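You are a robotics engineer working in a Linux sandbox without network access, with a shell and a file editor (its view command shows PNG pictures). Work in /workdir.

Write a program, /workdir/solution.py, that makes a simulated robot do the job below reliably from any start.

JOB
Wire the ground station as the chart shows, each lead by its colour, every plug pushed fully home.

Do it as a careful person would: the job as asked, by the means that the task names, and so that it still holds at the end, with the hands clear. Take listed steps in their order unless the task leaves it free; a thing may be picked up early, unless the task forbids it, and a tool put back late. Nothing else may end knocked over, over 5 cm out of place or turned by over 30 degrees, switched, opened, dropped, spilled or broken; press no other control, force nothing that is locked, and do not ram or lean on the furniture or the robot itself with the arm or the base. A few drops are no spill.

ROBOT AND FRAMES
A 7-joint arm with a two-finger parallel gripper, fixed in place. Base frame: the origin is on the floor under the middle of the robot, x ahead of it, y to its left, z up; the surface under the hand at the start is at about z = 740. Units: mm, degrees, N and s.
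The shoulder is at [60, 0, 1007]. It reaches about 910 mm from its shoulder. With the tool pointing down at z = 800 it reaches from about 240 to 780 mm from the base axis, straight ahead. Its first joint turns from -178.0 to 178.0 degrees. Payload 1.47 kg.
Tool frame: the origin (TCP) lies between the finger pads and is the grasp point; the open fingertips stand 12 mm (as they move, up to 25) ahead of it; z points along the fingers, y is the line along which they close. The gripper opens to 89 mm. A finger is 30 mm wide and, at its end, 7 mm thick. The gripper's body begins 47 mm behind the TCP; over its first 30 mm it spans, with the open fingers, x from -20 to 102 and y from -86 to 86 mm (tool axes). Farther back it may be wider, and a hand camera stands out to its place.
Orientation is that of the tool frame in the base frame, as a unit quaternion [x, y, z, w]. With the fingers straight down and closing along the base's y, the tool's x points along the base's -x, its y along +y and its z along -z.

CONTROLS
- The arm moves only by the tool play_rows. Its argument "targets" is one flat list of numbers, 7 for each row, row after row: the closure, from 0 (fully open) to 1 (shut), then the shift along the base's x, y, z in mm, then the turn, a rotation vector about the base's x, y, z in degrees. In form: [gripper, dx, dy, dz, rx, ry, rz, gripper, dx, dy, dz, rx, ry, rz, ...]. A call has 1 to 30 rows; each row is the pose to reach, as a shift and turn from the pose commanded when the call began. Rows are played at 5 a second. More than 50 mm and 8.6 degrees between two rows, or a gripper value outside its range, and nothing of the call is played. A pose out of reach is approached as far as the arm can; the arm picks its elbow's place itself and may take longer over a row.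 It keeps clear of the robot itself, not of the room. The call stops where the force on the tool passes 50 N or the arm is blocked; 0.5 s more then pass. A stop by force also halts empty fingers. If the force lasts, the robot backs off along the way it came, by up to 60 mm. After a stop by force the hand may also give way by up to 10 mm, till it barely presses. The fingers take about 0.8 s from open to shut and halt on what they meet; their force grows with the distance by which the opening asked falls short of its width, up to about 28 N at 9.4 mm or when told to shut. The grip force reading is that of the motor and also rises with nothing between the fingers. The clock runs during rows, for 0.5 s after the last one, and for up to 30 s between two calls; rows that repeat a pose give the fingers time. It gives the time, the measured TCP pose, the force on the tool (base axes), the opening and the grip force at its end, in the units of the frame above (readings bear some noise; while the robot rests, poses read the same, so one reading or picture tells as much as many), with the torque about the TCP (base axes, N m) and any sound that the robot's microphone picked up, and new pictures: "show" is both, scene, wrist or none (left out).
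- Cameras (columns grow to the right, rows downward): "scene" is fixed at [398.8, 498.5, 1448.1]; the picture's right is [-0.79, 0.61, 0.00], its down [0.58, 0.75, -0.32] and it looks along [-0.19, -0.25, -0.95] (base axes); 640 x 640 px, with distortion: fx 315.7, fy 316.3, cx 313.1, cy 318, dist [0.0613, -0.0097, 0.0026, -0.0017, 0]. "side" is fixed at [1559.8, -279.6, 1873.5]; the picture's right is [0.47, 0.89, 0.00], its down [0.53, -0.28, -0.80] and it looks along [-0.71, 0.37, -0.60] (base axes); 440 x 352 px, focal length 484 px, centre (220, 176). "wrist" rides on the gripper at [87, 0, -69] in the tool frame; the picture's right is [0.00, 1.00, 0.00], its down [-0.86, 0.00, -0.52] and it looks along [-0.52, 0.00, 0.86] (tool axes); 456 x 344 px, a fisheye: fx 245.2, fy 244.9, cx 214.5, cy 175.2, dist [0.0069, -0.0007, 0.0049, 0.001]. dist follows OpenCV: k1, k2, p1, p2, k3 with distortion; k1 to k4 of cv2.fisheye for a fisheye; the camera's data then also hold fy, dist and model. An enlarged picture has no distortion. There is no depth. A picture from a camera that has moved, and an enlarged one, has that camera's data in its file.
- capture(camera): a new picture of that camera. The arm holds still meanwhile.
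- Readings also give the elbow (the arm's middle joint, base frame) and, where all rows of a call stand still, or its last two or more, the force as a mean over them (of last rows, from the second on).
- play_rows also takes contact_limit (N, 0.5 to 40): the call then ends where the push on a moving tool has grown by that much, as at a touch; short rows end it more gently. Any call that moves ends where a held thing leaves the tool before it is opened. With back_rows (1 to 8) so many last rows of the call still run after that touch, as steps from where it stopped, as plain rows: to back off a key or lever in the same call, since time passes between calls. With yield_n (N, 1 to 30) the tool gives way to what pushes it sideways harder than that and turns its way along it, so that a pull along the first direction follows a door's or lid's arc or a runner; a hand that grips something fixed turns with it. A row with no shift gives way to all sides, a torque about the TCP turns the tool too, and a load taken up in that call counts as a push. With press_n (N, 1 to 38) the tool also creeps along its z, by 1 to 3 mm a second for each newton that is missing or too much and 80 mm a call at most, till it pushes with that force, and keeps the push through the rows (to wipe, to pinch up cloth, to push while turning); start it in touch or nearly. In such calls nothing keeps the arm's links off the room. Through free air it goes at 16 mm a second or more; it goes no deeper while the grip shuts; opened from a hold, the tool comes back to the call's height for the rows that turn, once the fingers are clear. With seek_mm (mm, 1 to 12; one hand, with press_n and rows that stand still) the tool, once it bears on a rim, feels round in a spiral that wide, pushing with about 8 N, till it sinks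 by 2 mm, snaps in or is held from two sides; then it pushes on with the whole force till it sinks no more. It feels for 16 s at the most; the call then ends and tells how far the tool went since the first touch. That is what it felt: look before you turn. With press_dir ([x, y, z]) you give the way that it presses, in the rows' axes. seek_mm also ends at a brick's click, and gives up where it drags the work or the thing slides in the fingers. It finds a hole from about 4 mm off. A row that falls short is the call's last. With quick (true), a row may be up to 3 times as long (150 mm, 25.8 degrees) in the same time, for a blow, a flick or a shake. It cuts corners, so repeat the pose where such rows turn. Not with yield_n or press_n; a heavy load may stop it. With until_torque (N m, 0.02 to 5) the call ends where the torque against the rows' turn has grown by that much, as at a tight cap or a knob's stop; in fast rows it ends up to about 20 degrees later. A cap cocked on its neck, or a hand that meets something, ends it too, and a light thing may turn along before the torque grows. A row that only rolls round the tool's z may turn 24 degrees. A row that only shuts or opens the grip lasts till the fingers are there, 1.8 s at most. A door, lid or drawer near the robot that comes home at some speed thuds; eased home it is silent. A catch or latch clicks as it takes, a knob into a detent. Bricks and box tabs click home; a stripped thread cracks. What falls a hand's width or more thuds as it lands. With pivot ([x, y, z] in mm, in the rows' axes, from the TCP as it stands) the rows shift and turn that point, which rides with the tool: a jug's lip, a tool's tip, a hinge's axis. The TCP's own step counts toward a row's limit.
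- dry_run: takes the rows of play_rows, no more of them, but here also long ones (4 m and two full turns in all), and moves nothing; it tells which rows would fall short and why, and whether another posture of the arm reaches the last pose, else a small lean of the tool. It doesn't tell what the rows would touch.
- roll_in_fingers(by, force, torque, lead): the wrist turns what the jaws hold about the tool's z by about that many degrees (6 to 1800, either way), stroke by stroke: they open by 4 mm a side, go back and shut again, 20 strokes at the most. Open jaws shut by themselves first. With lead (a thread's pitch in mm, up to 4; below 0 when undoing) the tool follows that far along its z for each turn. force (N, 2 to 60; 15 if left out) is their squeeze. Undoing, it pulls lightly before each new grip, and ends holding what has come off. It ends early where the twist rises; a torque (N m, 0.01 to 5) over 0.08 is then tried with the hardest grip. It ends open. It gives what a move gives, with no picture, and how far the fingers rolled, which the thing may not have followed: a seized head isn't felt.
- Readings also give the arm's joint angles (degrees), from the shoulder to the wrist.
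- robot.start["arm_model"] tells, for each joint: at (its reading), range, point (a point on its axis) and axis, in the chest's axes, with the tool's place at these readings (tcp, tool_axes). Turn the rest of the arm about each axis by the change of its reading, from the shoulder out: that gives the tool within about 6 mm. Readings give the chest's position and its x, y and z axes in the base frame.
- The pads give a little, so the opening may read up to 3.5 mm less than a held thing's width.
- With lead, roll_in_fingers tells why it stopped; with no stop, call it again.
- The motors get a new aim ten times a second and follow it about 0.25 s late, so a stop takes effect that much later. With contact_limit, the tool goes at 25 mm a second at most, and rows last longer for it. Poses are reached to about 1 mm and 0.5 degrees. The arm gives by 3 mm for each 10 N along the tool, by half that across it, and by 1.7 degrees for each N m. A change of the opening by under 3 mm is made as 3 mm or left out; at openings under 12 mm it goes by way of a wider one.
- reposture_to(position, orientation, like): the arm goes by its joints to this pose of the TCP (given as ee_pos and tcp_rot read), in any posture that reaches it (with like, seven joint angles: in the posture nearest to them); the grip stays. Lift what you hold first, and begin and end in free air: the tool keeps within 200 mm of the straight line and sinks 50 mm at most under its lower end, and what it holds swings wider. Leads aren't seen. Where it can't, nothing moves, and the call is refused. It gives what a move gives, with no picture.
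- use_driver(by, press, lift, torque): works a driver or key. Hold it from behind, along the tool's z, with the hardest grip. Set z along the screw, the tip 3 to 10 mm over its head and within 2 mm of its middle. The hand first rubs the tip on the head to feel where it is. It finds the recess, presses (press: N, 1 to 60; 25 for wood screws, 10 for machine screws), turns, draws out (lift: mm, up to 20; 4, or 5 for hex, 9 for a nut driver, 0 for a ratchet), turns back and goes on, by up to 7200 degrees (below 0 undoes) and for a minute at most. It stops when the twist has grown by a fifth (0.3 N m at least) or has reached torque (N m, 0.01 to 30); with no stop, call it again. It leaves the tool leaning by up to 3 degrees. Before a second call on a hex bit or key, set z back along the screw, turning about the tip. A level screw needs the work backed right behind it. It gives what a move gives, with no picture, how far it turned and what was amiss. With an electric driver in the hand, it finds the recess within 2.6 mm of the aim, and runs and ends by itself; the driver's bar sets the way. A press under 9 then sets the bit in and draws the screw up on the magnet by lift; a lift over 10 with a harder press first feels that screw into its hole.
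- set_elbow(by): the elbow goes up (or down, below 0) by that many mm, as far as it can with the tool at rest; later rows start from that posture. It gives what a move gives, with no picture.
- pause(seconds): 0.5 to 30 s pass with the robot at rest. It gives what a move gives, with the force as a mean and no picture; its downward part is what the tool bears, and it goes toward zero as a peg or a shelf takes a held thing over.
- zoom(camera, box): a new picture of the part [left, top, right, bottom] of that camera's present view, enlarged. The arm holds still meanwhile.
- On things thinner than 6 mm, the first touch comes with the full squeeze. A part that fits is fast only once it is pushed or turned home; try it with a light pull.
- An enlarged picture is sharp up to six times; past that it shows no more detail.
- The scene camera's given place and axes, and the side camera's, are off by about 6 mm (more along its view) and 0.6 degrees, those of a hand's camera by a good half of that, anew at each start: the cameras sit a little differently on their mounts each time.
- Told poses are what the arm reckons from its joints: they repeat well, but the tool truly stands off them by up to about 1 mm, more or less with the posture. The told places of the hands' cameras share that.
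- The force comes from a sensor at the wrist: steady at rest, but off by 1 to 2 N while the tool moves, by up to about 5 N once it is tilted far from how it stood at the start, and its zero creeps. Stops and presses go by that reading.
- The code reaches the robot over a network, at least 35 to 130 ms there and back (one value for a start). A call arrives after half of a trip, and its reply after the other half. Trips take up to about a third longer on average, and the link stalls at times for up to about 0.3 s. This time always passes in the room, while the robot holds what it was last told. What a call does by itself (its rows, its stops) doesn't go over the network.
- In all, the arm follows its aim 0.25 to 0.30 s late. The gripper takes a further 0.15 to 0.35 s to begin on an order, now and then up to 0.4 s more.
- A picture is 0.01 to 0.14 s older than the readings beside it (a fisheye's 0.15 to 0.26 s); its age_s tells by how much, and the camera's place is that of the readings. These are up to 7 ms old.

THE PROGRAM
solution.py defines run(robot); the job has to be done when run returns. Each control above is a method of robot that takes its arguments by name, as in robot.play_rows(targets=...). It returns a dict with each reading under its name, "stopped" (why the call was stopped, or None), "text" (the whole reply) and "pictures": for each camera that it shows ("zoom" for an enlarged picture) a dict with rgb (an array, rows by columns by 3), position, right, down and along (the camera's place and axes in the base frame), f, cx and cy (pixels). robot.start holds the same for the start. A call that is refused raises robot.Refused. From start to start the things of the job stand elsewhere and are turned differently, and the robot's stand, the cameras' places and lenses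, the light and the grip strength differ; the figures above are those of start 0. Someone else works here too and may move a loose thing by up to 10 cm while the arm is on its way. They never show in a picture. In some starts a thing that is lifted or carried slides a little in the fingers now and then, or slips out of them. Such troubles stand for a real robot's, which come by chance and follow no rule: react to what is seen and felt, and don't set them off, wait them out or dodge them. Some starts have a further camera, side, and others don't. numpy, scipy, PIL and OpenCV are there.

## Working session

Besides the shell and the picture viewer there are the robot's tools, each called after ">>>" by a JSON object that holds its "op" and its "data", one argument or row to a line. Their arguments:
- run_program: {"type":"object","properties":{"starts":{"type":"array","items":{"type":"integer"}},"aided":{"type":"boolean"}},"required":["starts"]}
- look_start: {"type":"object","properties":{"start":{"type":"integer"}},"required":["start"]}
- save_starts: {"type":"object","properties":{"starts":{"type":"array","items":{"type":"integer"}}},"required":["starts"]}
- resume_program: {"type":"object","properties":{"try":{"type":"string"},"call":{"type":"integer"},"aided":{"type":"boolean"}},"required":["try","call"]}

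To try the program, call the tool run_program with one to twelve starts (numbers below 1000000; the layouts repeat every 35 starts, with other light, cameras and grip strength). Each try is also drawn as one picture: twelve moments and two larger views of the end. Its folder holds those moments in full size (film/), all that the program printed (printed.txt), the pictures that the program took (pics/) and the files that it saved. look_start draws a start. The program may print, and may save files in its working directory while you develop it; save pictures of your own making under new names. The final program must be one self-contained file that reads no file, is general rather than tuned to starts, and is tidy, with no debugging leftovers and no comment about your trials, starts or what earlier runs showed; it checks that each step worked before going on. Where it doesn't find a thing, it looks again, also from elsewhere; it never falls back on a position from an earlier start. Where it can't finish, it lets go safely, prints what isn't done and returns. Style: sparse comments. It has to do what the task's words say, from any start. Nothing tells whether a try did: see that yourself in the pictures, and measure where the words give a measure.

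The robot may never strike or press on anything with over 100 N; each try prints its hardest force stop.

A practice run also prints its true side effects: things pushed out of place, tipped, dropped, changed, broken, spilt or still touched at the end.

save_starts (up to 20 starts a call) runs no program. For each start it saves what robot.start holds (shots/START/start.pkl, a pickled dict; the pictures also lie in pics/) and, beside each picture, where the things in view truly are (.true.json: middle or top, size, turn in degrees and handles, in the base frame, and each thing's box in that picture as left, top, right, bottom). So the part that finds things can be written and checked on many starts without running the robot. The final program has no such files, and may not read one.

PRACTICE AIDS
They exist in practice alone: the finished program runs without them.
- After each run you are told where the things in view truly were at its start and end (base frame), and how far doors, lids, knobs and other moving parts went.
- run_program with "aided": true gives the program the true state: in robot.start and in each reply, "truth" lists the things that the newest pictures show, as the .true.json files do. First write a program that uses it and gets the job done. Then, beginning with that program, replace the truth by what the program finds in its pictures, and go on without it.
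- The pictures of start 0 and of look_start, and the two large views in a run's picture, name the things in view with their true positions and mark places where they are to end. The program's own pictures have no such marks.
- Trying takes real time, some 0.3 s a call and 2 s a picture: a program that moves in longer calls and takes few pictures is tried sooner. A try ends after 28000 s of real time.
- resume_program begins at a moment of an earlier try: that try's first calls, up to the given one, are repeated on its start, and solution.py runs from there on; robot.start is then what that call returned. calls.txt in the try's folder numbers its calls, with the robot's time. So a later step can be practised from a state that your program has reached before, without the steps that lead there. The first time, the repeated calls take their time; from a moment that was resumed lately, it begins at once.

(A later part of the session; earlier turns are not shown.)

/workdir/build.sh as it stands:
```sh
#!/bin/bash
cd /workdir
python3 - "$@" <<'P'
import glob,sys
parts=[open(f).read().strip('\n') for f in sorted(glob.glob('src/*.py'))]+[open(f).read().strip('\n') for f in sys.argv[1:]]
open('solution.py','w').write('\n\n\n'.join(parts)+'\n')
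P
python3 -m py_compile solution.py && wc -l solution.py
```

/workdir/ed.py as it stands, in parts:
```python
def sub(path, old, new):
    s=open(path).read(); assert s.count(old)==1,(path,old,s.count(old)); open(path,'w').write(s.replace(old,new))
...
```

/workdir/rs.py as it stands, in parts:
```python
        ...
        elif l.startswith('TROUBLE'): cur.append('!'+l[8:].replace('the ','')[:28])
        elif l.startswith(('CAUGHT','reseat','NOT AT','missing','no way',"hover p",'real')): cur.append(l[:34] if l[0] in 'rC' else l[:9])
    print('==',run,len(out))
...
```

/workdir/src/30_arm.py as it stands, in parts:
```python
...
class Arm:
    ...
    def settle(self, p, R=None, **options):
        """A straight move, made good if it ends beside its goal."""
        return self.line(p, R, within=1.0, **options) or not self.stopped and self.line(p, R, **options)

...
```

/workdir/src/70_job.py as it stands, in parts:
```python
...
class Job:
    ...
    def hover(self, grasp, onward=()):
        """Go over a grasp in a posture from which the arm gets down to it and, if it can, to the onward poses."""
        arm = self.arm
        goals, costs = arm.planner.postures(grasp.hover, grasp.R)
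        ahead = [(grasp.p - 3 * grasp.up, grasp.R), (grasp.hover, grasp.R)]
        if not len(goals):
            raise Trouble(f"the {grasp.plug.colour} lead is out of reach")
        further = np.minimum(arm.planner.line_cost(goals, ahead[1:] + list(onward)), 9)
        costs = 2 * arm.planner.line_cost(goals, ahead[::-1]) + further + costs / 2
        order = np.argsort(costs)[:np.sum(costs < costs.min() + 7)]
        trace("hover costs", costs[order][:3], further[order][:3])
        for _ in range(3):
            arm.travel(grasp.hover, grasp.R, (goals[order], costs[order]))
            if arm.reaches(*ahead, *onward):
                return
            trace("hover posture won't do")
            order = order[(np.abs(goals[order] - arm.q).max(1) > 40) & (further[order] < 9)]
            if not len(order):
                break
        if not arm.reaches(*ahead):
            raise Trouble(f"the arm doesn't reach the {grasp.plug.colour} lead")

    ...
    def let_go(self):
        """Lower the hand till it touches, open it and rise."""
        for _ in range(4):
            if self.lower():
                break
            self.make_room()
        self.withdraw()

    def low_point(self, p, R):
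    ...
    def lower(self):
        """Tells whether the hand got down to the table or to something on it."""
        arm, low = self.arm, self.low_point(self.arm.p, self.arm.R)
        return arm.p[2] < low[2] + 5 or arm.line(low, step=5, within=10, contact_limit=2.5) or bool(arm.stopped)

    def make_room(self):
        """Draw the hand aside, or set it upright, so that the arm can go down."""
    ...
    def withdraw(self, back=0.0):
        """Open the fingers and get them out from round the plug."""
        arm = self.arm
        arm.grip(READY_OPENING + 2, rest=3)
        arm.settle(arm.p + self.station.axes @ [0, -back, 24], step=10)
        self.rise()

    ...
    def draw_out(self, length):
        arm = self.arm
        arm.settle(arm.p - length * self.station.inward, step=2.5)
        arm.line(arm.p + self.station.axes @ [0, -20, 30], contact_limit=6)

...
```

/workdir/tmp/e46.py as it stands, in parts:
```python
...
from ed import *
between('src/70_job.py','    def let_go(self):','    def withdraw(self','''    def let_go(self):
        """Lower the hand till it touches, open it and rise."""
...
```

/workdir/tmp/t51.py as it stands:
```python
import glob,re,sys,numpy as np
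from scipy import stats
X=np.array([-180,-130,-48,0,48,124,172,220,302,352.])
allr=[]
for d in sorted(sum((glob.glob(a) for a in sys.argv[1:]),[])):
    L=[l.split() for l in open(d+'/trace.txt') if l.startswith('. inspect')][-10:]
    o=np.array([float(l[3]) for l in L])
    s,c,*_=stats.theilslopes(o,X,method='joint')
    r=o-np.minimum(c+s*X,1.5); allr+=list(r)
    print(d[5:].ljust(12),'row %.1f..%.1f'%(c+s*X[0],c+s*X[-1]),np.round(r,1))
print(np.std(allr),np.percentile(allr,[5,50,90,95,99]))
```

>>> {"op": "resume_program", "data": {
  "try": "035_start131",
  "call": 163
}}

```text
start 131: the program ran to its end; ended at 274 s after 21 calls; force stops 0; side effects: none; picture: runs/038_start131/film.png
truly, at the start (base frame, mm): red lead middle [258.0, -232.0, 743.0]; red plug middle [289.0, 8.0, 746.0], turned -8.0 degrees; red plug middle [240.0, -474.0, 746.0], turned 174.0 degrees; yellow lead middle [279.0, -408.0, 743.0]; yellow plug middle [279.0, -163.0, 746.0], turned 0.0 degrees; yellow plug middle [280.0, -653.0, 746.0], turned -180.0 degrees; blue lead middle [337.0, -223.0, 743.0]; blue plug middle [359.0, 19.0, 746.0], turned -5.0 degrees; blue plug middle [314.0, -464.0, 746.0], turned 175.0 degrees; orange lead middle [370.0, -472.0, 743.0]; orange plug middle [384.0, -231.0, 746.0], turned -12.0 degrees; orange plug middle [388.0, -713.0, 746.0], turned -174.0 degrees; purple lead middle [397.0, -223.0, 743.0]; purple plug middle [405.0, 22.0, 746.0], turned -2.0 degrees; purple plug middle [390.0, -468.0, 746.0], turned 178.0 degrees
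truly, at the end (base frame, mm): red lead middle [174.0, -285.0, 728.0]; red plug middle [290.0, -119.0, 747.0], turned -56.0 degrees; red plug middle [246.0, -467.0, 747.0], turned -132.0 degrees; yellow lead middle [312.0, -257.0, 757.0]; yellow plug middle [427.0, -130.0, 780.0], turned -90.0 degrees; yellow plug middle [427.0, -384.0, 780.0], turned -90.0 degrees; blue lead middle [337.0, -223.0, 743.0]; blue plug middle [359.0, 19.0, 746.0], turned -5.0 degrees; blue plug middle [314.0, -464.0, 746.0], turned 175.0 degrees; orange lead middle [370.0, -472.0, 743.0]; orange plug middle [384.0, -231.0, 746.0], turned -12.0 degrees; orange plug middle [388.0, -713.0, 746.0], turned -174.0 degrees; purple lead middle [397.0, -223.0, 743.0]; purple plug middle [405.0, 22.0, 746.0], turned -2.0 degrees; purple plug middle [390.0, -468.0, 746.0], turned 178.0 degrees
False [-231.6 -160.2  156.4] [ -72.   -80.5   34.1  175.7   59.9   93.7 -110. ] 12.9 None None row 1 (row 1: the arm would meet the robot's body; short by 5.0 mm and 0.0 degrees)
. MAKE ROOM 100 0 False
True [-131.1 -160.3  166.2] [ -92.   -51.4   34.5  162.8   52.6   82.1 -128.1] 12.9 None None None
True [-131.5 -159.8   32.8] [ -95.   -19.3   53.   168.7   70.4   46.2 -144.4] 12.9 None None None
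True [-131.6 -159.9   32.8] [ -95.   -19.3   53.   168.7   70.4   46.2 -144.4] 21.9 None None None
True [-132.  -160.3   56.3] [ -92.2  -28.2   48.5  169.2   67.    54.3 -140.1] 21.9 None None None
True [-131.5 -160.3  249.8] [ -90.4  -53.8   24.6  152.6   44.1   93.4 -120.7] 21.9 None None None
```

```bash
cd /workdir && python3 - <<'E'
from ed import *
sub('src/70_job.py','arm.settle(arm.p - length * self.station.inward, step=2.5)','arm.settle(arm.p - max(length, 0) * self.station.inward, step=2.5)')
sub('src/70_job.py','''        for _ in range(4):
            if self.lower():
                break
            self.make_room()
        self.withdraw()
''','''        for _ in range(3):
            if self.lower():
                break
            self.make_room()
        else:
            self.lower()
        self.withdraw()
''')
sub('rs.py',"'no way',\"hover p\",'real'","'no way',\"hover p\",'real','MAKE','HEARD'")
E
./build.sh debug.py
```

```text
1927 solution.py
```

>>> {"op": "run_program", "data": {
  "starts": [131,165,171,174,155,168]
}}

```text
start 131: the program ran to its end; ended at 855 s after 550 calls; force stops 0; side effects: none; picture: runs/039_start131/film.png
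truly, at the start (base frame, mm): red lead middle [258.0, -232.0, 743.0]; red plug middle [289.0, 8.0, 746.0], turned -8.0 degrees; red plug middle [240.0, -474.0, 746.0], turned 174.0 degrees; yellow lead middle [279.0, -408.0, 743.0]; yellow plug middle [279.0, -163.0, 746.0], turned 0.0 degrees; yellow plug middle [280.0, -653.0, 746.0], turned -180.0 degrees; blue lead middle [337.0, -223.0, 743.0]; blue plug middle [359.0, 19.0, 746.0], turned -5.0 degrees; blue plug middle [314.0, -464.0, 746.0], turned 175.0 degrees; orange lead middle [370.0, -472.0, 743.0]; orange plug middle [384.0, -231.0, 746.0], turned -12.0 degrees; orange plug middle [388.0, -713.0, 746.0], turned -174.0 degrees; purple lead middle [397.0, -223.0, 743.0]; purple plug middle [405.0, 22.0, 746.0], turned -2.0 degrees; purple plug middle [390.0, -468.0, 746.0], turned 178.0 degrees
truly, at the end (base frame, mm): red lead middle [316.0, -206.0, 760.0]; red plug middle [425.0, -80.0, 780.0], turned -90.0 degrees; red plug middle [424.0, -260.0, 779.0], turned -89.0 degrees; yellow lead middle [313.0, -265.0, 758.0]; yellow plug middle [427.0, -130.0, 780.0], turned -90.0 degrees; yellow plug middle [427.0, -384.0, 780.0], turned -90.0 degrees; blue lead middle [316.0, -296.0, 758.0]; blue plug middle [425.0, -212.0, 780.0], turned -89.0 degrees; blue plug middle [425.0, -432.0, 780.0], turned -90.0 degrees; orange lead middle [318.0, -448.0, 757.0]; orange plug middle [425.0, -308.0, 780.0], turned -90.0 degrees; orange plug middle [425.0, -562.0, 780.0], turned -90.0 degrees; purple lead middle [344.0, -481.0, 760.0]; purple plug middle [427.0, -480.0, 780.0], turned -91.0 degrees; purple plug middle [427.0, -612.0, 780.0], turned -90.0 degrees
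All leads are plugged in as the chart shows.

start 165: the program ran to its end; ended at 1031 s after 673 calls; force stops 0; side effects: none; picture: runs/039_start165/film.png
truly, at the start (base frame, mm): red lead middle [304.0, -215.0, 743.0]; red plug middle [326.0, 26.0, 746.0], turned -10.0 degrees; red plug middle [285.0, -457.0, 746.0], turned 175.0 degrees; yellow lead middle [270.0, -458.0, 743.0]; yellow plug middle [282.0, -213.0, 746.0], turned -3.0 degrees; yellow plug middle [258.0, -702.0, 746.0], turned 177.0 degrees; blue lead middle [315.0, -308.0, 743.0]; blue plug middle [327.0, -65.0, 746.0], turned -5.0 degrees; blue plug middle [300.0, -550.0, 746.0], turned 174.0 degrees; orange lead middle [341.0, -406.0, 743.0]; orange plug middle [381.0, -166.0, 746.0], turned -10.0 degrees; orange plug middle [296.0, -644.0, 746.0], turned 163.0 degrees; purple lead middle [404.0, -213.0, 743.0]; purple plug middle [418.0, 32.0, 746.0], turned -3.0 degrees; purple plug middle [390.0, -457.0, 746.0], turned 177.0 degrees
truly, at the end (base frame, mm): red lead middle [304.0, -160.0, 758.0]; red plug middle [425.0, -80.0, 780.0], turned -91.0 degrees; red plug middle [425.0, -260.0, 780.0], turned -90.0 degrees; yellow lead middle [317.0, -275.0, 758.0]; yellow plug middle [427.0, -130.0, 780.0], turned -90.0 degrees; yellow plug middle [427.0, -384.0, 780.0], turned -90.0 degrees; blue lead middle [320.0, -302.0, 757.0]; blue plug middle [424.0, -212.0, 779.0], turned -89.0 degrees; blue plug middle [425.0, -432.0, 780.0], turned -90.0 degrees; orange lead middle [319.0, -455.0, 758.0]; orange plug middle [425.0, -308.0, 780.0], turned -90.0 degrees; orange plug middle [425.0, -562.0, 780.0], turned -90.0 degrees; purple lead middle [336.0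, -486.0, 761.0]; purple plug middle [427.0, -480.0, 780.0], turned -91.0 degrees; purple plug middle [427.0, -612.0, 780.0], turned -90.0 degrees
All leads are plugged in as the chart shows.

start 171: the program ran to its end; ended at 1047 s after 655 calls; force stops 0; side effects: none; picture: runs/039_start171/film.png
truly, at the start (base frame, mm): red lead middle [293.0, -265.0, 743.0]; red plug middle [266.0, -24.0, 746.0], turned 6.0 degrees; red plug middle [316.0, -507.0, 746.0], turned -174.0 degrees; yellow lead middle [259.0, -480.0, 743.0]; yellow plug middle [281.0, -236.0, 747.0], turned -10.0 degrees; yellow plug middle [249.0, -725.0, 746.0], turned 177.0 degrees; blue lead middle [276.0, -369.0, 743.0]; blue plug middle [257.0, -127.0, 746.0], turned 4.0 degrees; blue plug middle [294.0, -611.0, 746.0], turned -176.0 degrees; orange lead middle [411.0, -508.0, 743.0]; orange plug middle [408.0, -265.0, 746.0], turned 0.0 degrees; orange plug middle [415.0, -751.0, 746.0], turned -179.0 degrees; purple lead middle [397.0, -321.0, 743.0]; purple plug middle [405.0, -76.0, 746.0], turned -2.0 degrees; purple plug middle [391.0, -566.0, 746.0], turned 178.0 degrees
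truly, at the end (base frame, mm): red lead middle [303.0, -221.0, 757.0]; red plug middle [425.0, -130.0, 780.0], turned -90.0 degrees; red plug middle [424.0, -310.0, 779.0], turned -89.0 degrees; yellow lead middle [328.0, -337.0, 757.0]; yellow plug middle [427.0, -180.0, 780.0], turned -90.0 degrees; yellow plug middle [427.0, -434.0, 780.0], turned -90.0 degrees; blue lead middle [307.0, -374.0, 758.0]; blue plug middle [425.0, -262.0, 780.0], turned -90.0 degrees; blue plug middle [425.0, -482.0, 780.0], turned -90.0 degrees; orange lead middle [313.0, -494.0, 757.0]; orange plug middle [424.0, -358.0, 780.0], turned -90.0 degrees; orange plug middle [424.0, -612.0, 780.0], turned -91.0 degrees; purple lead middle [337.0, -543.0, 760.0]; purple plug middle [427.0, -530.0, 780.0], turned -90.0 degrees; purple plug middle [427.0, -662.0, 780.0], turned -90.0 degrees
All leads are plugged in as the chart shows.

start 174: the program ran to its end; ended at 1061 s after 683 calls; force stops 0; side effects: none; picture: runs/039_start174/film.png
truly, at the start (base frame, mm): red lead middle [167.0, 378.0, 743.0]; red plug middle [-75.0, 388.0, 746.0], turned 88.0 degrees; red plug middle [410.0, 369.0, 746.0], turned -92.0 degrees; yellow lead middle [473.0, 539.0, 743.0]; yellow plug middle [229.0, 549.0, 746.0], turned 88.0 degrees; yellow plug middle [717.0, 530.0, 746.0], turned -88.0 degrees; blue lead middle [350.0, 507.0, 744.0]; blue plug middle [118.0, 442.0, 746.0], turned 94.0 degrees; blue plug middle [581.0, 581.0, 746.0], turned -78.0 degrees; orange lead middle [377.0, 455.0, 744.0]; orange plug middle [144.0, 505.0, 746.0], turned 72.0 degrees; orange plug middle [614.0, 474.0, 746.0], turned -79.0 degrees; purple lead middle [174.0, 571.0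, 743.0]; purple plug middle [-70.0, 597.0, 746.0], turned 82.0 degrees; purple plug middle [418.0, 569.0, 746.0], turned -84.0 degrees
truly, at the end (base frame, mm): red lead middle [119.0, 453.0, 759.0]; red plug middle [30.0, 575.0, 780.0], turned 0.0 degrees; red plug middle [210.0, 575.0, 780.0], turned 0.0 degrees; yellow lead middle [239.0, 478.0, 763.0]; yellow plug middle [80.0, 577.0, 780.0], turned 0.0 degrees; yellow plug middle [334.0, 577.0, 780.0], turned 0.0 degrees; blue lead middle [268.0, 462.0, 755.0]; blue plug middle [162.0, 575.0, 780.0], turned 0.0 degrees; blue plug middle [382.0, 575.0, 780.0], turned 0.0 degrees; orange lead middle [389.0, 470.0, 758.0]; orange plug middle [258.0, 575.0, 780.0], turned 2.0 degrees; orange plug middle [512.0, 575.0, 779.0], turned -1.0 degrees; purple lead middle [423.0, 498.0, 765.0]; purple plug middle [429.0, 577.0, 780.0], turned -1.0 degrees; purple plug middle [562.0, 577.0, 780.0], turned 0.0 degrees
All leads are plugged in as the chart shows.

start 155: the program ran to its end; ended at 1055 s after 658 calls; force stops 0; side effects: none; picture: runs/039_start155/film.png
truly, at the start (base frame, mm): red lead middle [132.0, 394.0, 743.0]; red plug middle [-109.0, 405.0, 746.0], turned 91.0 degrees; red plug middle [373.0, 388.0, 746.0], turned -82.0 degrees; yellow lead middle [383.0, 404.0, 744.0]; yellow plug middle [166.0, 316.0, 747.0], turned 131.0 degrees; yellow plug middle [624.0, 410.0, 746.0], turned -92.0 degrees; blue lead middle [205.0, 359.0, 743.0]; blue plug middle [-37.0, 353.0, 749.0], turned 93.0 degrees; blue plug middle [448.0, 357.0, 749.0], turned -90.0 degrees; orange lead middle [313.0, 394.0, 743.0]; orange plug middle [75.0, 439.0, 746.0], turned 88.0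 degrees; orange plug middle [550.0, 344.0, 746.0], turned -102.0 degrees; purple lead middle [94.0, 405.0, 744.0]; purple plug middle [-141.0, 342.0, 746.0], turned 100.0 degrees; purple plug middle [332.0, 449.0, 746.0], turned -89.0 degrees
truly, at the end (base frame, mm): red lead middle [136.0, 402.0, 764.0]; red plug middle [-20.0, 474.0, 780.0], turned 1.0 degrees; red plug middle [160.0, 475.0, 780.0], turned 1.0 degrees; yellow lead middle [175.0, 389.0, 763.0]; yellow plug middle [30.0, 477.0, 780.0], turned 0.0 degrees; yellow plug middle [284.0, 477.0, 780.0], turned 0.0 degrees; blue lead middle [190.0, 382.0, 766.0]; blue plug middle [112.0, 475.0, 780.0], turned 0.0 degrees; blue plug middle [332.0, 475.0, 780.0], turned -1.0 degrees; orange lead middle [308.0, 391.0, 774.0]; orange plug middle [208.0, 475.0, 780.0], turned -1.0 degrees; orange plug middle [462.0, 474.0, 780.0], turned -1.0 degrees; purple lead middle [362.0, 412.0, 775.0]; purple plug middle [379.0, 477.0, 780.0], turned -2.0 degrees; purple plug middle [512.0, 477.0, 780.0], turned -1.0 degrees
All leads are plugged in as the chart shows.

start 168: the program ran to its end; ended at 954 s after 646 calls; force stops 0; side effects: none; picture: runs/039_start168/film.png
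truly, at the start (base frame, mm): red lead middle [136.0, 324.0, 743.0]; red plug middle [-107.0, 320.0, 746.0], turned 92.0 degrees; red plug middle [378.0, 316.0, 746.0], turned -95.0 degrees; yellow lead middle [263.0, 342.0, 743.0]; yellow plug middle [19.0, 357.0, 746.0], turned 87.0 degrees; yellow plug middle [508.0, 327.0, 746.0], turned -94.0 degrees; blue lead middle [163.0, 389.0, 743.0]; blue plug middle [-80.0, 394.0, 746.0], turned 89.0 degrees; blue plug middle [406.0, 385.0, 746.0], turned -91.0 degrees; orange lead middle [320.0, 466.0, 743.0]; orange plug middle [79.0, 500.0, 746.0], turned 82.0 degrees; orange plug middle [560.0, 432.0, 746.0], turned -98.0 degrees; purple lead middle [130.0, 512.0, 743.0]; purple plug middle [-114.0, 533.0, 746.0], turned 85.0 degrees; purple plug middle [374.0, 491.0, 746.0], turned -95.0 degrees
truly, at the end (base frame, mm): red lead middle [90.0, 408.0, 757.0]; red plug middle [-20.0, 525.0, 780.0], turned 0.0 degrees; red plug middle [160.0, 525.0, 780.0], turned 0.0 degrees; yellow lead middle [158.0, 413.0, 758.0]; yellow plug middle [30.0, 527.0, 780.0], turned 0.0 degrees; yellow plug middle [284.0, 527.0, 780.0], turned 0.0 degrees; blue lead middle [213.0, 408.0, 758.0]; blue plug middle [112.0, 525.0, 780.0], turned 0.0 degrees; blue plug middle [332.0, 525.0, 780.0], turned 0.0 degrees; orange lead middle [306.0, 431.0, 757.0]; orange plug middle [208.0, 525.0, 780.0], turned 0.0 degrees; orange plug middle [462.0, 525.0, 780.0], turned 0.0 degrees; purple lead middle [450.0, 402.0, 758.0]; purple plug middle [380.0, 527.0, 780.0], turned 0.0 degrees; purple plug middle [512.0, 527.0, 780.0], turned 0.0 degrees
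All leads are plugged in as the chart shows.
```

```bash
cd /workdir && python3 rs.py runs/039*; python3 tmp/t51.py 'runs/039*'; grep -h "carry miss" runs/039*/trace.txt | awk '{print $4}' | sort -n | tail -5; grep -c "fall short" runs/039*/trace.txt
```

```text
== runs/039_start131 10
#491 blue 2 (10,0,0,0,0) c0.0/0.0 t0.28 o13.2 IN real 856 s, cpu 37 s, sim 855 s
== runs/039_start155 13
#391 blue 6 (10,0,0,0,0) c10.0/3.5 tug(3,([233,-128.]),([-159,-83])) t0.06 o3.2 TUG! CAUGHT [ 164.6 -162.4  128.4] [-0. missing p
#430 blue 6 (10,0,0,0,0) c10.0/4.0 tug(2,([121,-213]),([-148,58])) t0.06 o3.2 TUG
#511 red 0 (28,0,0,0,0) c0.2/0.0 hover pos t-0.01 o12.8 no way to no way to no way to no way to no way to no way to laid[-268,-95,6]
#598 red 3 (10,0,0,0,0) c0.0/0.0 t-0.12 o13.1 IN real 1165 s, cpu 56 s, sim 1055 s
== runs/039_start165 13
#182 orange 8 (47,0,0,0,0) c0.3/0.0 hover pos hover pos t0.08 o13.2 IN
#386 blue 6 (10,0,0,0,0) c10.0/4.11 tug(8,([16,-190.]),([-35,18])) t0.36 o3.2 TUG
#513 red 3 (10,0,0,0,0) c10.0/3.59 tug(3,([65,-148.]),([-127.,59.])) t0.36 o3.2 TUG CAUGHT [-59.6 -89.3  96.4] [ 1.3 -
#546 red 3 (10,0,0,0,0) c10.0/6.28 tug(2,([-22,-196]),([-119,8])) t0.26 o3.2 TUG
#579 red 3 (10,0,0,0,0) c0.2/0.0 t0.28 o13.2 IN reseat 2 0.58 [-2.6  1.3 -0.1] 13. real 1104 s, cpu 57 s, sim 1031 s
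== runs/039_start168 14
#236 purple 7 (28,0,-24,0,4) c7.3/0.34 tug(3,([128,-101]),([188,-67])) !cable can't be taken there
#253 purple 7 (28,0,-24,0,4) c7.3/0.33 tug(3,([156,-112]),([212.,-58])) t-0.34 o3.3 TUG
#378 blue 6 (0,0,180,22,0) c4.9/0.03 tug(0,([195,-154.]),([-60.,0.])) t-0.24 o2.6 TUG
#556 orange 8 (0,0,180,12,0) c3.3/0.03 t-0.09 o12.9 laid[,332,-125,6]
#589 orange 8 (47,0,0,0,0) c0.2/0.0 t-0.82 o12.9 IN real 965 s, cpu 53 s, sim 954 s
== runs/039_start171 13
#138 purple 9 (0,8,0,0,0) c3.2/0.01 t0.75 o13.6 laid[254,-95,6]
#374 orange 4 (0,20,180,0,0) c6.7/0.0 notug t-0.49 o14.7 laid[-44,-95,6]
#507 orange 4 (0,0,0,22,0) c4.8/0.0 tug(3,([29,-138]),([117,24])) t-0.04 o3.2 TUG CAUGHT [ 145.6 -111.1   84.3] [ 2.
#590 orange 8 (47,8,0,0,0) c0.6/0.0 t-0.59 o13.1 IN real 1035 s, cpu 44 s, sim 1047 s
== runs/039_start174 14
#238 orange 4 (10,0,0,0,4) c2.9/0.4 t0.08 o13.3 !orange lead got caught or sl
#317 purple 9 (10,20,0,0,0) c6.2/0.0 notug t-0.95 o13.6 laid[,206,-125,6]
#347 purple 9 (47,0,0,0,0) c0.2/0.0 t-0.72 o13.3 IN missing p
#401 purple 7 (19,-8,-12,0,0) c1.1/0.0 t-0.65 o13.3 IN missing p
#507 blue 2 (10,0,0,0,0) c0.0/0.0 t-0.02 o12.8 IN missing p
#562 blue 6 !blue plug is no longer there missing p
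#587 blue 6 nograsp tug(5,([264,-65]),([-108,-50])) t-0.54 o3.2 TUG CAUGHT [ 156.5 -114.9  111.2] [ 1.
#626 blue 6 (10,8,0,0,0) c0.5/0.0 t-0.88 o13.3 IN real 1205 s, cpu 61 s, sim 1061 s
039_start131 row -0.8..-0.6 [ 0.1  0.2 -0.3  0.  -0.1 -0.  -0.3 -0.1  0.1  0.2]
039_start155 row 0.2..-0.6 [ 0.1  0.1 -0.3 -0.4 -0.3  0.1  0.1  0.3 -0.1 -0.4]
039_start165 row 0.7..0.2 [-0.2 -0.1  0.2  0.1  0.2  0.1 -0.1  0.2 -0.2 -0.2]
039_start168 row -0.3..-0.2 [ 0.1  0.1 -0.1 -0.  -0.  -0.3  0.   0.1 -0.1  0.3]
039_start171 row -0.5..-0.5 [-0.2 -0.2  0.3  0.4  0.1  0.1 -0.2 -0.1  0.   0. ]
039_start174 row 0.4..0.0 [ 0.   0.2 -0.1 -0.1  0.2 -0.3 -0.1  0.   0.2  0.1]
0.18629062351291562 [-0.32285302  0.          0.20074627  0.2753      0.34123228]
1.38
1.42
1.47
1.51
1.65
runs/039_start131/trace.txt:0
runs/039_start155/trace.txt:0
runs/039_start165/trace.txt:0
runs/039_start168/trace.txt:1
runs/039_start171/trace.txt:0
runs/039_start174/trace.txt:1
```

```bash
cd /workdir && python3 final.py && md5sum solution.py && cp solution.py tmp/final_040.py && grep -n "trace(\|keep(\|open(" solution.py; grep -n "def carry(self" -A75 solution.py | cut -d- -f2- | sed -n '1,24p;42,76p'
```

```text
1829 lines; long: 0 []
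c2accb25b4b0365b6d0a036a4102e1e4  solution.py
1573:    def carry(self, held, goal, *onward):
        """Carry the held plug to a pose from which the onward ones are reached. Tells whether it got there."""
        arm = self.arm
        for way in itertools.islice(carry_ways(self.station, held, (arm.p, arm.R), goal, self.anchor(held.colour)), 8):
            if arm.reaches(*way, *onward):
                return all(self.carry_to(pose, held.colour)
                           for corner in way for pose in waypoints([(arm.p, arm.R), corner])[:0:-6][::-1])
        return False

    def carry_to(self, pose, colour):
        """A stretch that is short, since the force reading drifts as the tool turns. Tells whether it got there."""
        arm = self.arm
        arm.tare()
        arm.line(*pose, rest=0, contact_limit=5)
        if arm.stopped and arm.opening > PLUG_HALF[1] and np.linalg.norm(arm.load) < 4:
            arm.line(*pose, rest=0, contact_limit=5)
        if arm.stopped:
            raise Trouble(f"the {colour} lead got caught or slipped")
        return np.linalg.norm(arm.p - pose[0]) < 10

    def lay_down(self, held):
        """Put the held plug on a free part of the table, where it can be taken well."""
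        arm, station = self.arm, self.station
        now = Plug(held.colour, arm.p + arm.R @ held.centre, arm.R @ held.axes)
        for _ in range(3):
            if self.lower():
                break
            self.make_room()
        else:
            self.lower()
        self.withdraw()

    def low_point(self, p, R):
        """The place under p at which the hand is just above the table."""
        return p - max((p + hand_points(self.arm.opening) @ R.T)[:, 2].min() - TABLE - 3, 0) * UP

    def lower(self):
        """Tells whether the hand got down to the table or to something on it."""
        arm, low = self.arm, self.low_point(self.arm.p, self.arm.R)
        return arm.p[2] < low[2] + 5 or arm.line(low, step=5, within=10, contact_limit=2.5) or bool(arm.stopped)

    def make_room(self):
        """Draw the hand aside, or set it upright, so that the arm can go down."""
        arm, station = self.arm, self.station
        upright = Rot.align_vectors([-UP], [arm.R[:, 2]])[0].as_matrix() @ arm.R
        for x, y, R in itertools.product((-50, 50, 0, -100, 100), (0, -30, 30), (arm.R, upright)):
            p = arm.p + station.axes @ [x, y, 10]
            way = [(p, R), (self.low_point(p, R), R)]
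            hand = np.array([q + arm.planner.hand @ Q.T for q, Q in waypoints([(arm.p, arm.R), *way])])
            if station.local(p)[1] > TABLE_EDGE + 40 and station.distance(hand).min() > 6 and arm.reaches(*way):
                arm.line(p, R, contact_limit=5)
                return

    def withdraw(self, back=0.0):
        """Open the fingers and get them out from round the plug."""
        arm = self.arm
        arm.grip(READY_OPENING + 2, rest=3)
        arm.settle(arm.p + self.station.axes @ [0, -back, 24], step=10)
        self.rise()
```

>>> {"op": "run_program", "data": {
  "starts": [210,214,217,221,229,237]
}}

```text
start 210: the program ran to its end; ended at 1031 s after 662 calls; force stops 1, the hardest at 50 N; side effects: none; picture: runs/040_start210/film.png
truly, at the start (base frame, mm): red lead middle [265.0, 430.0, 743.0]; red plug middle [23.0, 415.0, 746.0], turned 94.0 degrees; red plug middle [507.0, 450.0, 747.0], turned -83.0 degrees; yellow lead middle [339.0, 290.0, 743.0]; yellow plug middle [94.0, 307.0, 746.0], turned 86.0 degrees; yellow plug middle [583.0, 273.0, 746.0], turned -94.0 degrees; blue lead middle [259.0, 346.0, 743.0]; blue plug middle [17.0, 338.0, 746.0], turned 92.0 degrees; blue plug middle [502.0, 354.0, 746.0], turned -88.0 degrees; orange lead middle [493.0, 418.0, 743.0]; orange plug middle [250.0, 415.0, 746.0], turned 93.0 degrees; orange plug middle [735.0, 412.0, 746.0], turned -92.0 degrees; purple lead middle [359.0, 443.0, 743.0]; purple plug middle [114.0, 450.0, 746.0], turned 89.0 degrees; purple plug middle [603.0, 438.0, 746.0], turned -85.0 degrees
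truly, at the end (base frame, mm): red lead middle [257.0, 385.0, 757.0]; red plug middle [130.0, 475.0, 780.0], turned 0.0 degrees; red plug middle [310.0, 475.0, 780.0], turned 0.0 degrees; yellow lead middle [289.0, 371.0, 759.0]; yellow plug middle [180.0, 477.0, 780.0], turned 0.0 degrees; yellow plug middle [434.0, 477.0, 780.0], turned 1.0 degrees; blue lead middle [364.0, 358.0, 758.0]; blue plug middle [262.0, 475.0, 779.0], turned 0.0 degrees; blue plug middle [481.0, 475.0, 780.0], turned -1.0 degrees; orange lead middle [482.0, 375.0, 756.0]; orange plug middle [358.0, 475.0, 779.0], turned -1.0 degrees; orange plug middle [612.0, 475.0, 780.0], turned 0.0 degrees; purple lead middle [558.0, 359.0, 761.0]; purple plug middle [530.0, 477.0, 780.0], turned 0.0 degrees; purple plug middle [662.0, 477.0, 780.0], turned -1.0 degrees
All leads are plugged in as the chart shows.

start 214: the program ran to its end; ended at 1187 s after 766 calls; force stops 0; side effects: none; picture: runs/040_start214/film.png
truly, at the start (base frame, mm): red lead middle [240.0, -141.0, 743.0]; red plug middle [239.0, 102.0, 746.0], turned 0.0 degrees; red plug middle [241.0, -383.0, 746.0], turned -180.0 degrees; yellow lead middle [280.0, -283.0, 743.0]; yellow plug middle [283.0, -38.0, 746.0], turned -1.0 degrees; yellow plug middle [276.0, -528.0, 746.0], turned 179.0 degrees; blue lead middle [368.0, -54.0, 743.0]; blue plug middle [413.0, 184.0, 746.0], turned -13.0 degrees; blue plug middle [311.0, -290.0, 746.0], turned 167.0 degrees; orange lead middle [397.0, -271.0, 743.0]; orange plug middle [409.0, -29.0, 746.0], turned -3.0 degrees; orange plug middle [385.0, -514.0, 746.0], turned 177.0 degrees; purple lead middle [338.0, -127.0, 744.0]; purple plug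 middle [293.0, 108.0, 746.0], turned -4.0 degrees; purple plug middle [370.0, -361.0, 746.0], turned 166.0 degrees
truly, at the end (base frame, mm): red lead middle [308.0, -39.0, 757.0]; red plug middle [425.0, 70.0, 780.0], turned -90.0 degrees; red plug middle [425.0, -110.0, 780.0], turned -90.0 degrees; yellow lead middle [326.0, -136.0, 757.0]; yellow plug middle [427.0, 20.0, 780.0], turned -90.0 degrees; yellow plug middle [427.0, -234.0, 780.0], turned -90.0 degrees; blue lead middle [318.0, -151.0, 755.0]; blue plug middle [425.0, -62.0, 780.0], turned -90.0 degrees; blue plug middle [425.0, -282.0, 780.0], turned -89.0 degrees; orange lead middle [334.0, -246.0, 758.0]; orange plug middle [425.0, -158.0, 780.0], turned -90.0 degrees; orange plug middle [425.0, -412.0, 780.0], turned -91.0 degrees; purple lead middle [343.0, -335.0, 759.0]; purple plug middle [427.0, -330.0, 780.0], turned -90.0 degrees; purple plug middle [427.0, -462.0, 780.0], turned -90.0 degrees
All leads are plugged in as the chart shows.

start 217: the program ran to its end; ended at 938 s after 600 calls; force stops 0; side effects: none; picture: runs/040_start217/film.png
truly, at the start (base frame, mm): red lead middle [145.0, 411.0, 743.0]; red plug middle [-98.0, 406.0, 746.0], turned 91.0 degrees; red plug middle [387.0, 415.0, 746.0], turned -89.0 degrees; yellow lead middle [408.0, 365.0, 743.0]; yellow plug middle [163.0, 361.0, 746.0], turned 91.0 degrees; yellow plug middle [653.0, 370.0, 746.0], turned -89.0 degrees; blue lead middle [164.0, 485.0, 743.0]; blue plug middle [-79.0, 491.0, 746.0], turned 89.0 degrees; blue plug middle [406.0, 480.0, 746.0], turned -91.0 degrees; orange lead middle [368.0, 434.0, 743.0]; orange plug middle [125.0, 445.0, 746.0], turned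 87.0 degrees; orange plug middle [610.0, 423.0, 746.0], turned -93.0 degrees; purple lead middle [238.0, 510.0, 743.0]; purple plug middle [-7.0, 515.0, 746.0], turned 89.0 degrees; purple plug middle [483.0, 505.0, 746.0], turned -91.0 degrees
truly, at the end (base frame, mm): red lead middle [125.0, 405.0, 757.0]; red plug middle [30.0, 525.0, 780.0], turned 0.0 degrees; red plug middle [210.0, 525.0, 780.0], turned 0.0 degrees; yellow lead middle [232.0, 422.0, 755.0]; yellow plug middle [80.0, 527.0, 780.0], turned 0.0 degrees; yellow plug middle [334.0, 527.0, 780.0], turned 0.0 degrees; blue lead middle [241.0, 428.0, 755.0]; blue plug middle [162.0, 525.0, 780.0], turned -1.0 degrees; blue plug middle [382.0, 525.0, 780.0], turned 0.0 degrees; orange lead middle [385.0, 413.0, 758.0]; orange plug middle [257.0, 525.0, 780.0], turned -3.0 degrees; orange plug middle [512.0, 525.0, 780.0], turned 0.0 degrees; purple lead middle [436.0, 439.0, 761.0]; purple plug middle [430.0, 527.0, 780.0], turned 0.0 degrees; purple plug middle [562.0, 527.0, 780.0], turned 0.0 degrees
All leads are plugged in as the chart shows.

start 221: the program ran to its end; ended at 890 s after 571 calls; force stops 0; side effects: none; picture: runs/040_start221/film.png
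truly, at the start (base frame, mm): red lead middle [83.0, 383.0, 743.0]; red plug middle [-160.0, 387.0, 746.0], turned 89.0 degrees; red plug middle [326.0, 379.0, 746.0], turned -91.0 degrees; yellow lead middle [238.0, 425.0, 743.0]; yellow plug middle [-6.0, 406.0, 746.0], turned 94.0 degrees; yellow plug middle [482.0, 444.0, 746.0], turned -86.0 degrees; blue lead middle [96.0, 449.0, 743.0]; blue plug middle [-147.0, 453.0, 746.0], turned 89.0 degrees; blue plug middle [338.0, 445.0, 746.0], turned -91.0 degrees; orange lead middle [229.0, 474.0, 743.0]; orange plug middle [-13.0, 472.0, 746.0], turned 91.0 degrees; orange plug middle [472.0, 476.0, 746.0], turned -90.0 degrees; purple lead middle [174.0, 550.0, 743.0]; purple plug middle [-71.0, 544.0, 746.0], turned 92.0 degrees; purple plug middle [419.0, 557.0, 746.0], turned -88.0 degrees
truly, at the end (base frame, mm): red lead middle [47.0, 461.0, 757.0]; red plug middle [-70.0, 575.0, 780.0], turned 0.0 degrees; red plug middle [110.0, 575.0, 780.0], turned 1.0 degrees; yellow lead middle [128.0, 476.0, 757.0]; yellow plug middle [-20.0, 577.0, 780.0], turned 0.0 degrees; yellow plug middle [234.0, 577.0, 780.0], turned 0.0 degrees; blue lead middle [155.0, 461.0, 757.0]; blue plug middle [62.0, 575.0, 780.0], turned 0.0 degrees; blue plug middle [282.0, 575.0, 780.0], turned 0.0 degrees; orange lead middle [261.0, 475.0, 758.0]; orange plug middle [157.0, 575.0, 780.0], turned -1.0 degrees; orange plug middle [411.0, 574.0, 780.0], turned -1.0 degrees; purple lead middle [334.0, 483.0, 761.0]; purple plug middle [330.0, 577.0, 780.0], turned -1.0 degrees; purple plug middle [462.0, 577.0, 780.0], turned 0.0 degrees
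All leads are plugged in as the chart shows.

start 229: the program ran to its end; ended at 857 s after 548 calls; force stops 0; side effects: none; picture: runs/040_start229/film.png
truly, at the start (base frame, mm): red lead middle [239.0, -217.0, 743.0]; red plug middle [235.0, 26.0, 746.0], turned 1.0 degrees; red plug middle [243.0, -460.0, 746.0], turned -179.0 degrees; yellow lead middle [266.0, -335.0, 743.0]; yellow plug middle [257.0, -90.0, 746.0], turned 3.0 degrees; yellow plug middle [266.0, -580.0, 746.0], turned 179.0 degrees; blue lead middle [275.0, -92.0, 743.0]; blue plug middle [244.0, 149.0, 746.0], turned 7.0 degrees; blue plug middle [306.0, -333.0, 746.0], turned -173.0 degrees; orange lead middle [374.0, -289.0, 743.0]; orange plug middle [406.0, -48.0, 746.0], turned -7.0 degrees; orange plug middle [342.0, -530.0, 746.0], turned 172.0 degrees; purple lead middle [351.0, -86.0, 743.0]; purple plug middle [318.0, 157.0, 746.0], turned 8.0 degrees; purple plug middle [384.0, -329.0, 747.0], turned -172.0 degrees
truly, at the end (base frame, mm): red lead middle [303.0, -75.0, 757.0]; red plug middle [425.0, 20.0, 780.0], turned -90.0 degrees; red plug middle [425.0, -160.0, 780.0], turned -90.0 degrees; yellow lead middle [316.0, -168.0, 756.0]; yellow plug middle [427.0, -30.0, 780.0], turned -90.0 degrees; yellow plug middle [427.0, -284.0, 780.0], turned -90.0 degrees; blue lead middle [307.0, -223.0, 759.0]; blue plug middle [424.0, -112.0, 781.0], turned -89.0 degrees; blue plug middle [425.0, -332.0, 780.0], turned -90.0 degrees; orange lead middle [324.0, -318.0, 758.0]; orange plug middle [425.0, -208.0, 780.0], turned -91.0 degrees; orange plug middle [425.0, -462.0, 780.0], turned -90.0 degrees; purple lead middle [301.0, -435.0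, 758.0]; purple plug middle [427.0, -380.0, 780.0], turned -90.0 degrees; purple plug middle [427.0, -512.0, 780.0], turned -90.0 degrees
All leads are plugged in as the chart shows.

start 237: the program ran to its end; ended at 1649 s after 1040 calls; force stops 0; side effects: none; picture: runs/040_start237/film.png
truly, at the start (base frame, mm): red lead middle [175.0, 379.0, 743.0]; red plug middle [-68.0, 373.0, 746.0], turned 92.0 degrees; red plug middle [418.0, 385.0, 746.0], turned -89.0 degrees; yellow lead middle [324.0, 428.0, 743.0]; yellow plug middle [80.0, 408.0, 746.0], turned 95.0 degrees; yellow plug middle [568.0, 447.0, 746.0], turned -86.0 degrees; blue lead middle [316.0, 543.0, 743.0]; blue plug middle [73.0, 553.0, 746.0], turned 88.0 degrees; blue plug middle [558.0, 534.0, 746.0], turned -92.0 degrees; orange lead middle [228.0, 565.0, 743.0]; orange plug middle [-15.0, 567.0, 746.0], turned 90.0 degrees; orange plug middle [471.0, 563.0, 746.0], turned -90.0 degrees; purple lead middle [145.0, 533.0, 743.0]; purple plug middle [-99.0, 557.0, 746.0], turned 85.0 degrees; purple plug middle [389.0, 510.0, 746.0], turned -96.0 degrees
truly, at the end (base frame, mm): red lead middle [79.0, 460.0, 758.0]; red plug middle [-20.0, 575.0, 780.0], turned 0.0 degrees; red plug middle [160.0, 574.0, 780.0], turned 0.0 degrees; yellow lead middle [169.0, 464.0, 760.0]; yellow plug middle [30.0, 577.0, 780.0], turned 0.0 degrees; yellow plug middle [284.0, 577.0, 780.0], turned 0.0 degrees; blue lead middle [194.0, 477.0, 772.0]; blue plug middle [111.0, 574.0, 780.0], turned 179.0 degrees; blue plug middle [332.0, 575.0, 780.0], turned 180.0 degrees; orange lead middle [333.0, 466.0, 754.0]; orange plug middle [208.0, 575.0, 780.0], turned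 0.0 degrees; orange plug middle [461.0, 575.0, 780.0], turned -1.0 degrees; purple lead middle [439.0, 451.0, 760.0]; purple plug middle [380.0, 577.0, 780.0], turned 0.0 degrees; purple plug middle [512.0, 577.0, 780.0], turned 0.0 degrees
All leads are plugged in as the chart shows.
```

```bash
cd /workdir && grep -v "s \(play_rows\|zoom\|capture\|pause\|dry_run\|reposture_to\)$" runs/040_start210/calls.txt | head; cat runs/040_start210/printed.txt; python3 - <<'E'
for r in ('040_start210','040_start237'):
    L=[l.split() for l in open(f'/workdir/runs/{r}/calls.txt')]
    s=''.join({'play_rows':'r','zoom':'z','capture':'C','pause':'','dry_run':'d','reposture_to':'P'}[l[3]] for l in L if len(l)>3 and l[0].isdigit())
    import re
    s=re.sub(r'P+CzzP+Czz','\n',s)
    s=re.sub(r'(.)\1{2,}',lambda m:'%s%d '%(m[1],len(m[0])),s)
    print(r);print(s)
E
```

```text
All leads are plugged in as the chart shows.
040_start210
rPzzPz3 PzzPzzPzzPz
PzPdzr6 zdr5 zr21 
PzPdzr7 
PzPdzr8 
PzPdzr6 zdr5 zr17 
PzPdzr6 zdr5 zr23 
PzPzPdr11 
PzPdzr5 zdr4 zr17 
PzPdzr5 zdr4 zr19 
PzPzr
PzPzPdr11 
PzPdzr5 zdr4 zr19 
PzPdzr5 zdr5 zr18 
PzPdzr6 zdr4 zr18 
PzPdzr6 zdr5 zr20 
PzPdzr6 zdr4 zr19 PzzPz3 Pz3 Pzzr
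040_start237
rPzzPPz3 PzzPzzPPzzPPz
PzPdzr6 zdr5 zr20 
PzPdzr6 zdr5 zr15 
PzPPdzr10 
PzPPdzr5 zdr4 zr19 
PzPzPdr11 
PzPdzr5 zdr4 zr16 
PzPPdzr6 zdr5 zr22 
PzPzPdr11 
PzPdzr5 zdr4 zr17 
PzPdzr5 zdr5 zdr7 
PzPdzr6 zdr6 zr18 
PzPPdzr5 zdr5 zr20 
PzPzPPdr12 
PzPdzr5 zdr6 
PCzzPzPzPdr12 
PzPdzr6 zdr4 zr17 
PCzzPzPzPzr
PCzzPzPzPzPzPdr15 
PCzzPzPzPzr
PCzzPzPzPzPzPdr15 
PCzzPzPzPzr
PCzzPzPzPzPzPdr6 
PCzzPzPzPzPzPdr12 
PzPdzr6 zdr5 zr19 PzzPz3 Pz3 PzzrPr14 PzzPz3 Pz3 Pzzr
```

View /workdir/runs/040_start237/film.png

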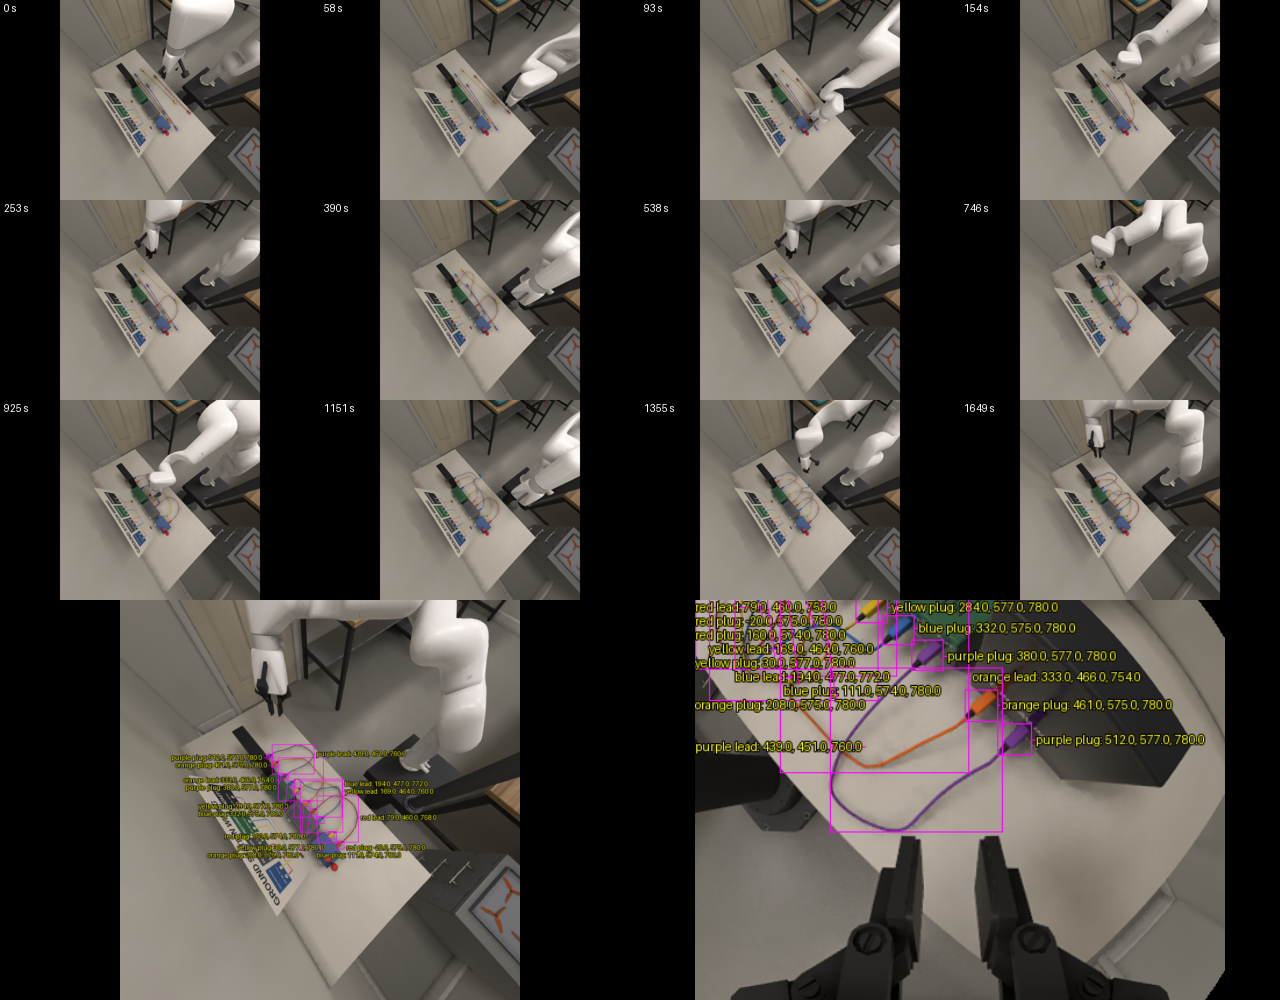

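```bash
cd /workdir && ./build.sh debug.py && python3 - <<'E'
import glob,cv2,numpy as np,json
L=[l.split() for l in open('runs/040_start237/calls.txt') if l[0].isdigit()]
pics=sorted(glob.glob('runs/040_start237/pics/*.png'),key=lambda f:int(f.split('/')[-1].split('_')[0]))
num=lambda f:int(f.split('/')[-1].split('_')[0])
w=[f for f in pics if 'wrist' in f]
print([num(f) for f in w][-34:])
z=[num(f) for f in pics if 'zoom' in f]
print(z[-130:])
E
```

```text
1927 solution.py
[550, 555, 604, 609, 637, 642, 668, 673, 678, 705, 710, 753, 758, 763, 778, 784, 789, 825, 830, 835, 850, 855, 860, 896, 901, 906, 922, 927, 932, 959, 964, 969, 1001, 1007]
[556, 557, 560, 565, 572, 579, 605, 606, 610, 611, 614, 617, 638, 639, 643, 644, 647, 651, 657, 669, 670, 674, 675, 679, 680, 683, 686, 706, 707, 711, 712, 715, 719, 726, 732, 754, 755, 759, 760, 764, 765, 768, 771, 774, 779, 780, 785, 786, 790, 791, 794, 797, 800, 803, 826, 827, 831, 832, 836, 837, 840, 843, 846, 851, 852, 856, 857, 861, 862, 865, 868, 871, 874, 897, 898, 902, 903, 907, 908, 911, 915, 918, 923, 924, 928, 929, 933, 934, 937, 940, 943, 946, 960, 961, 965, 966, 970, 971, 974, 977, 980, 983, 1002, 1003, 1008, 1009, 1012, 1016, 1023, 1030, 1052, 1053, 1057, 1058, 1059, 1062, 1063, 1064, 1067, 1068, 1088, 1089, 1092, 1093, 1094, 1097, 1098, 1099, 1102, 1103]
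```

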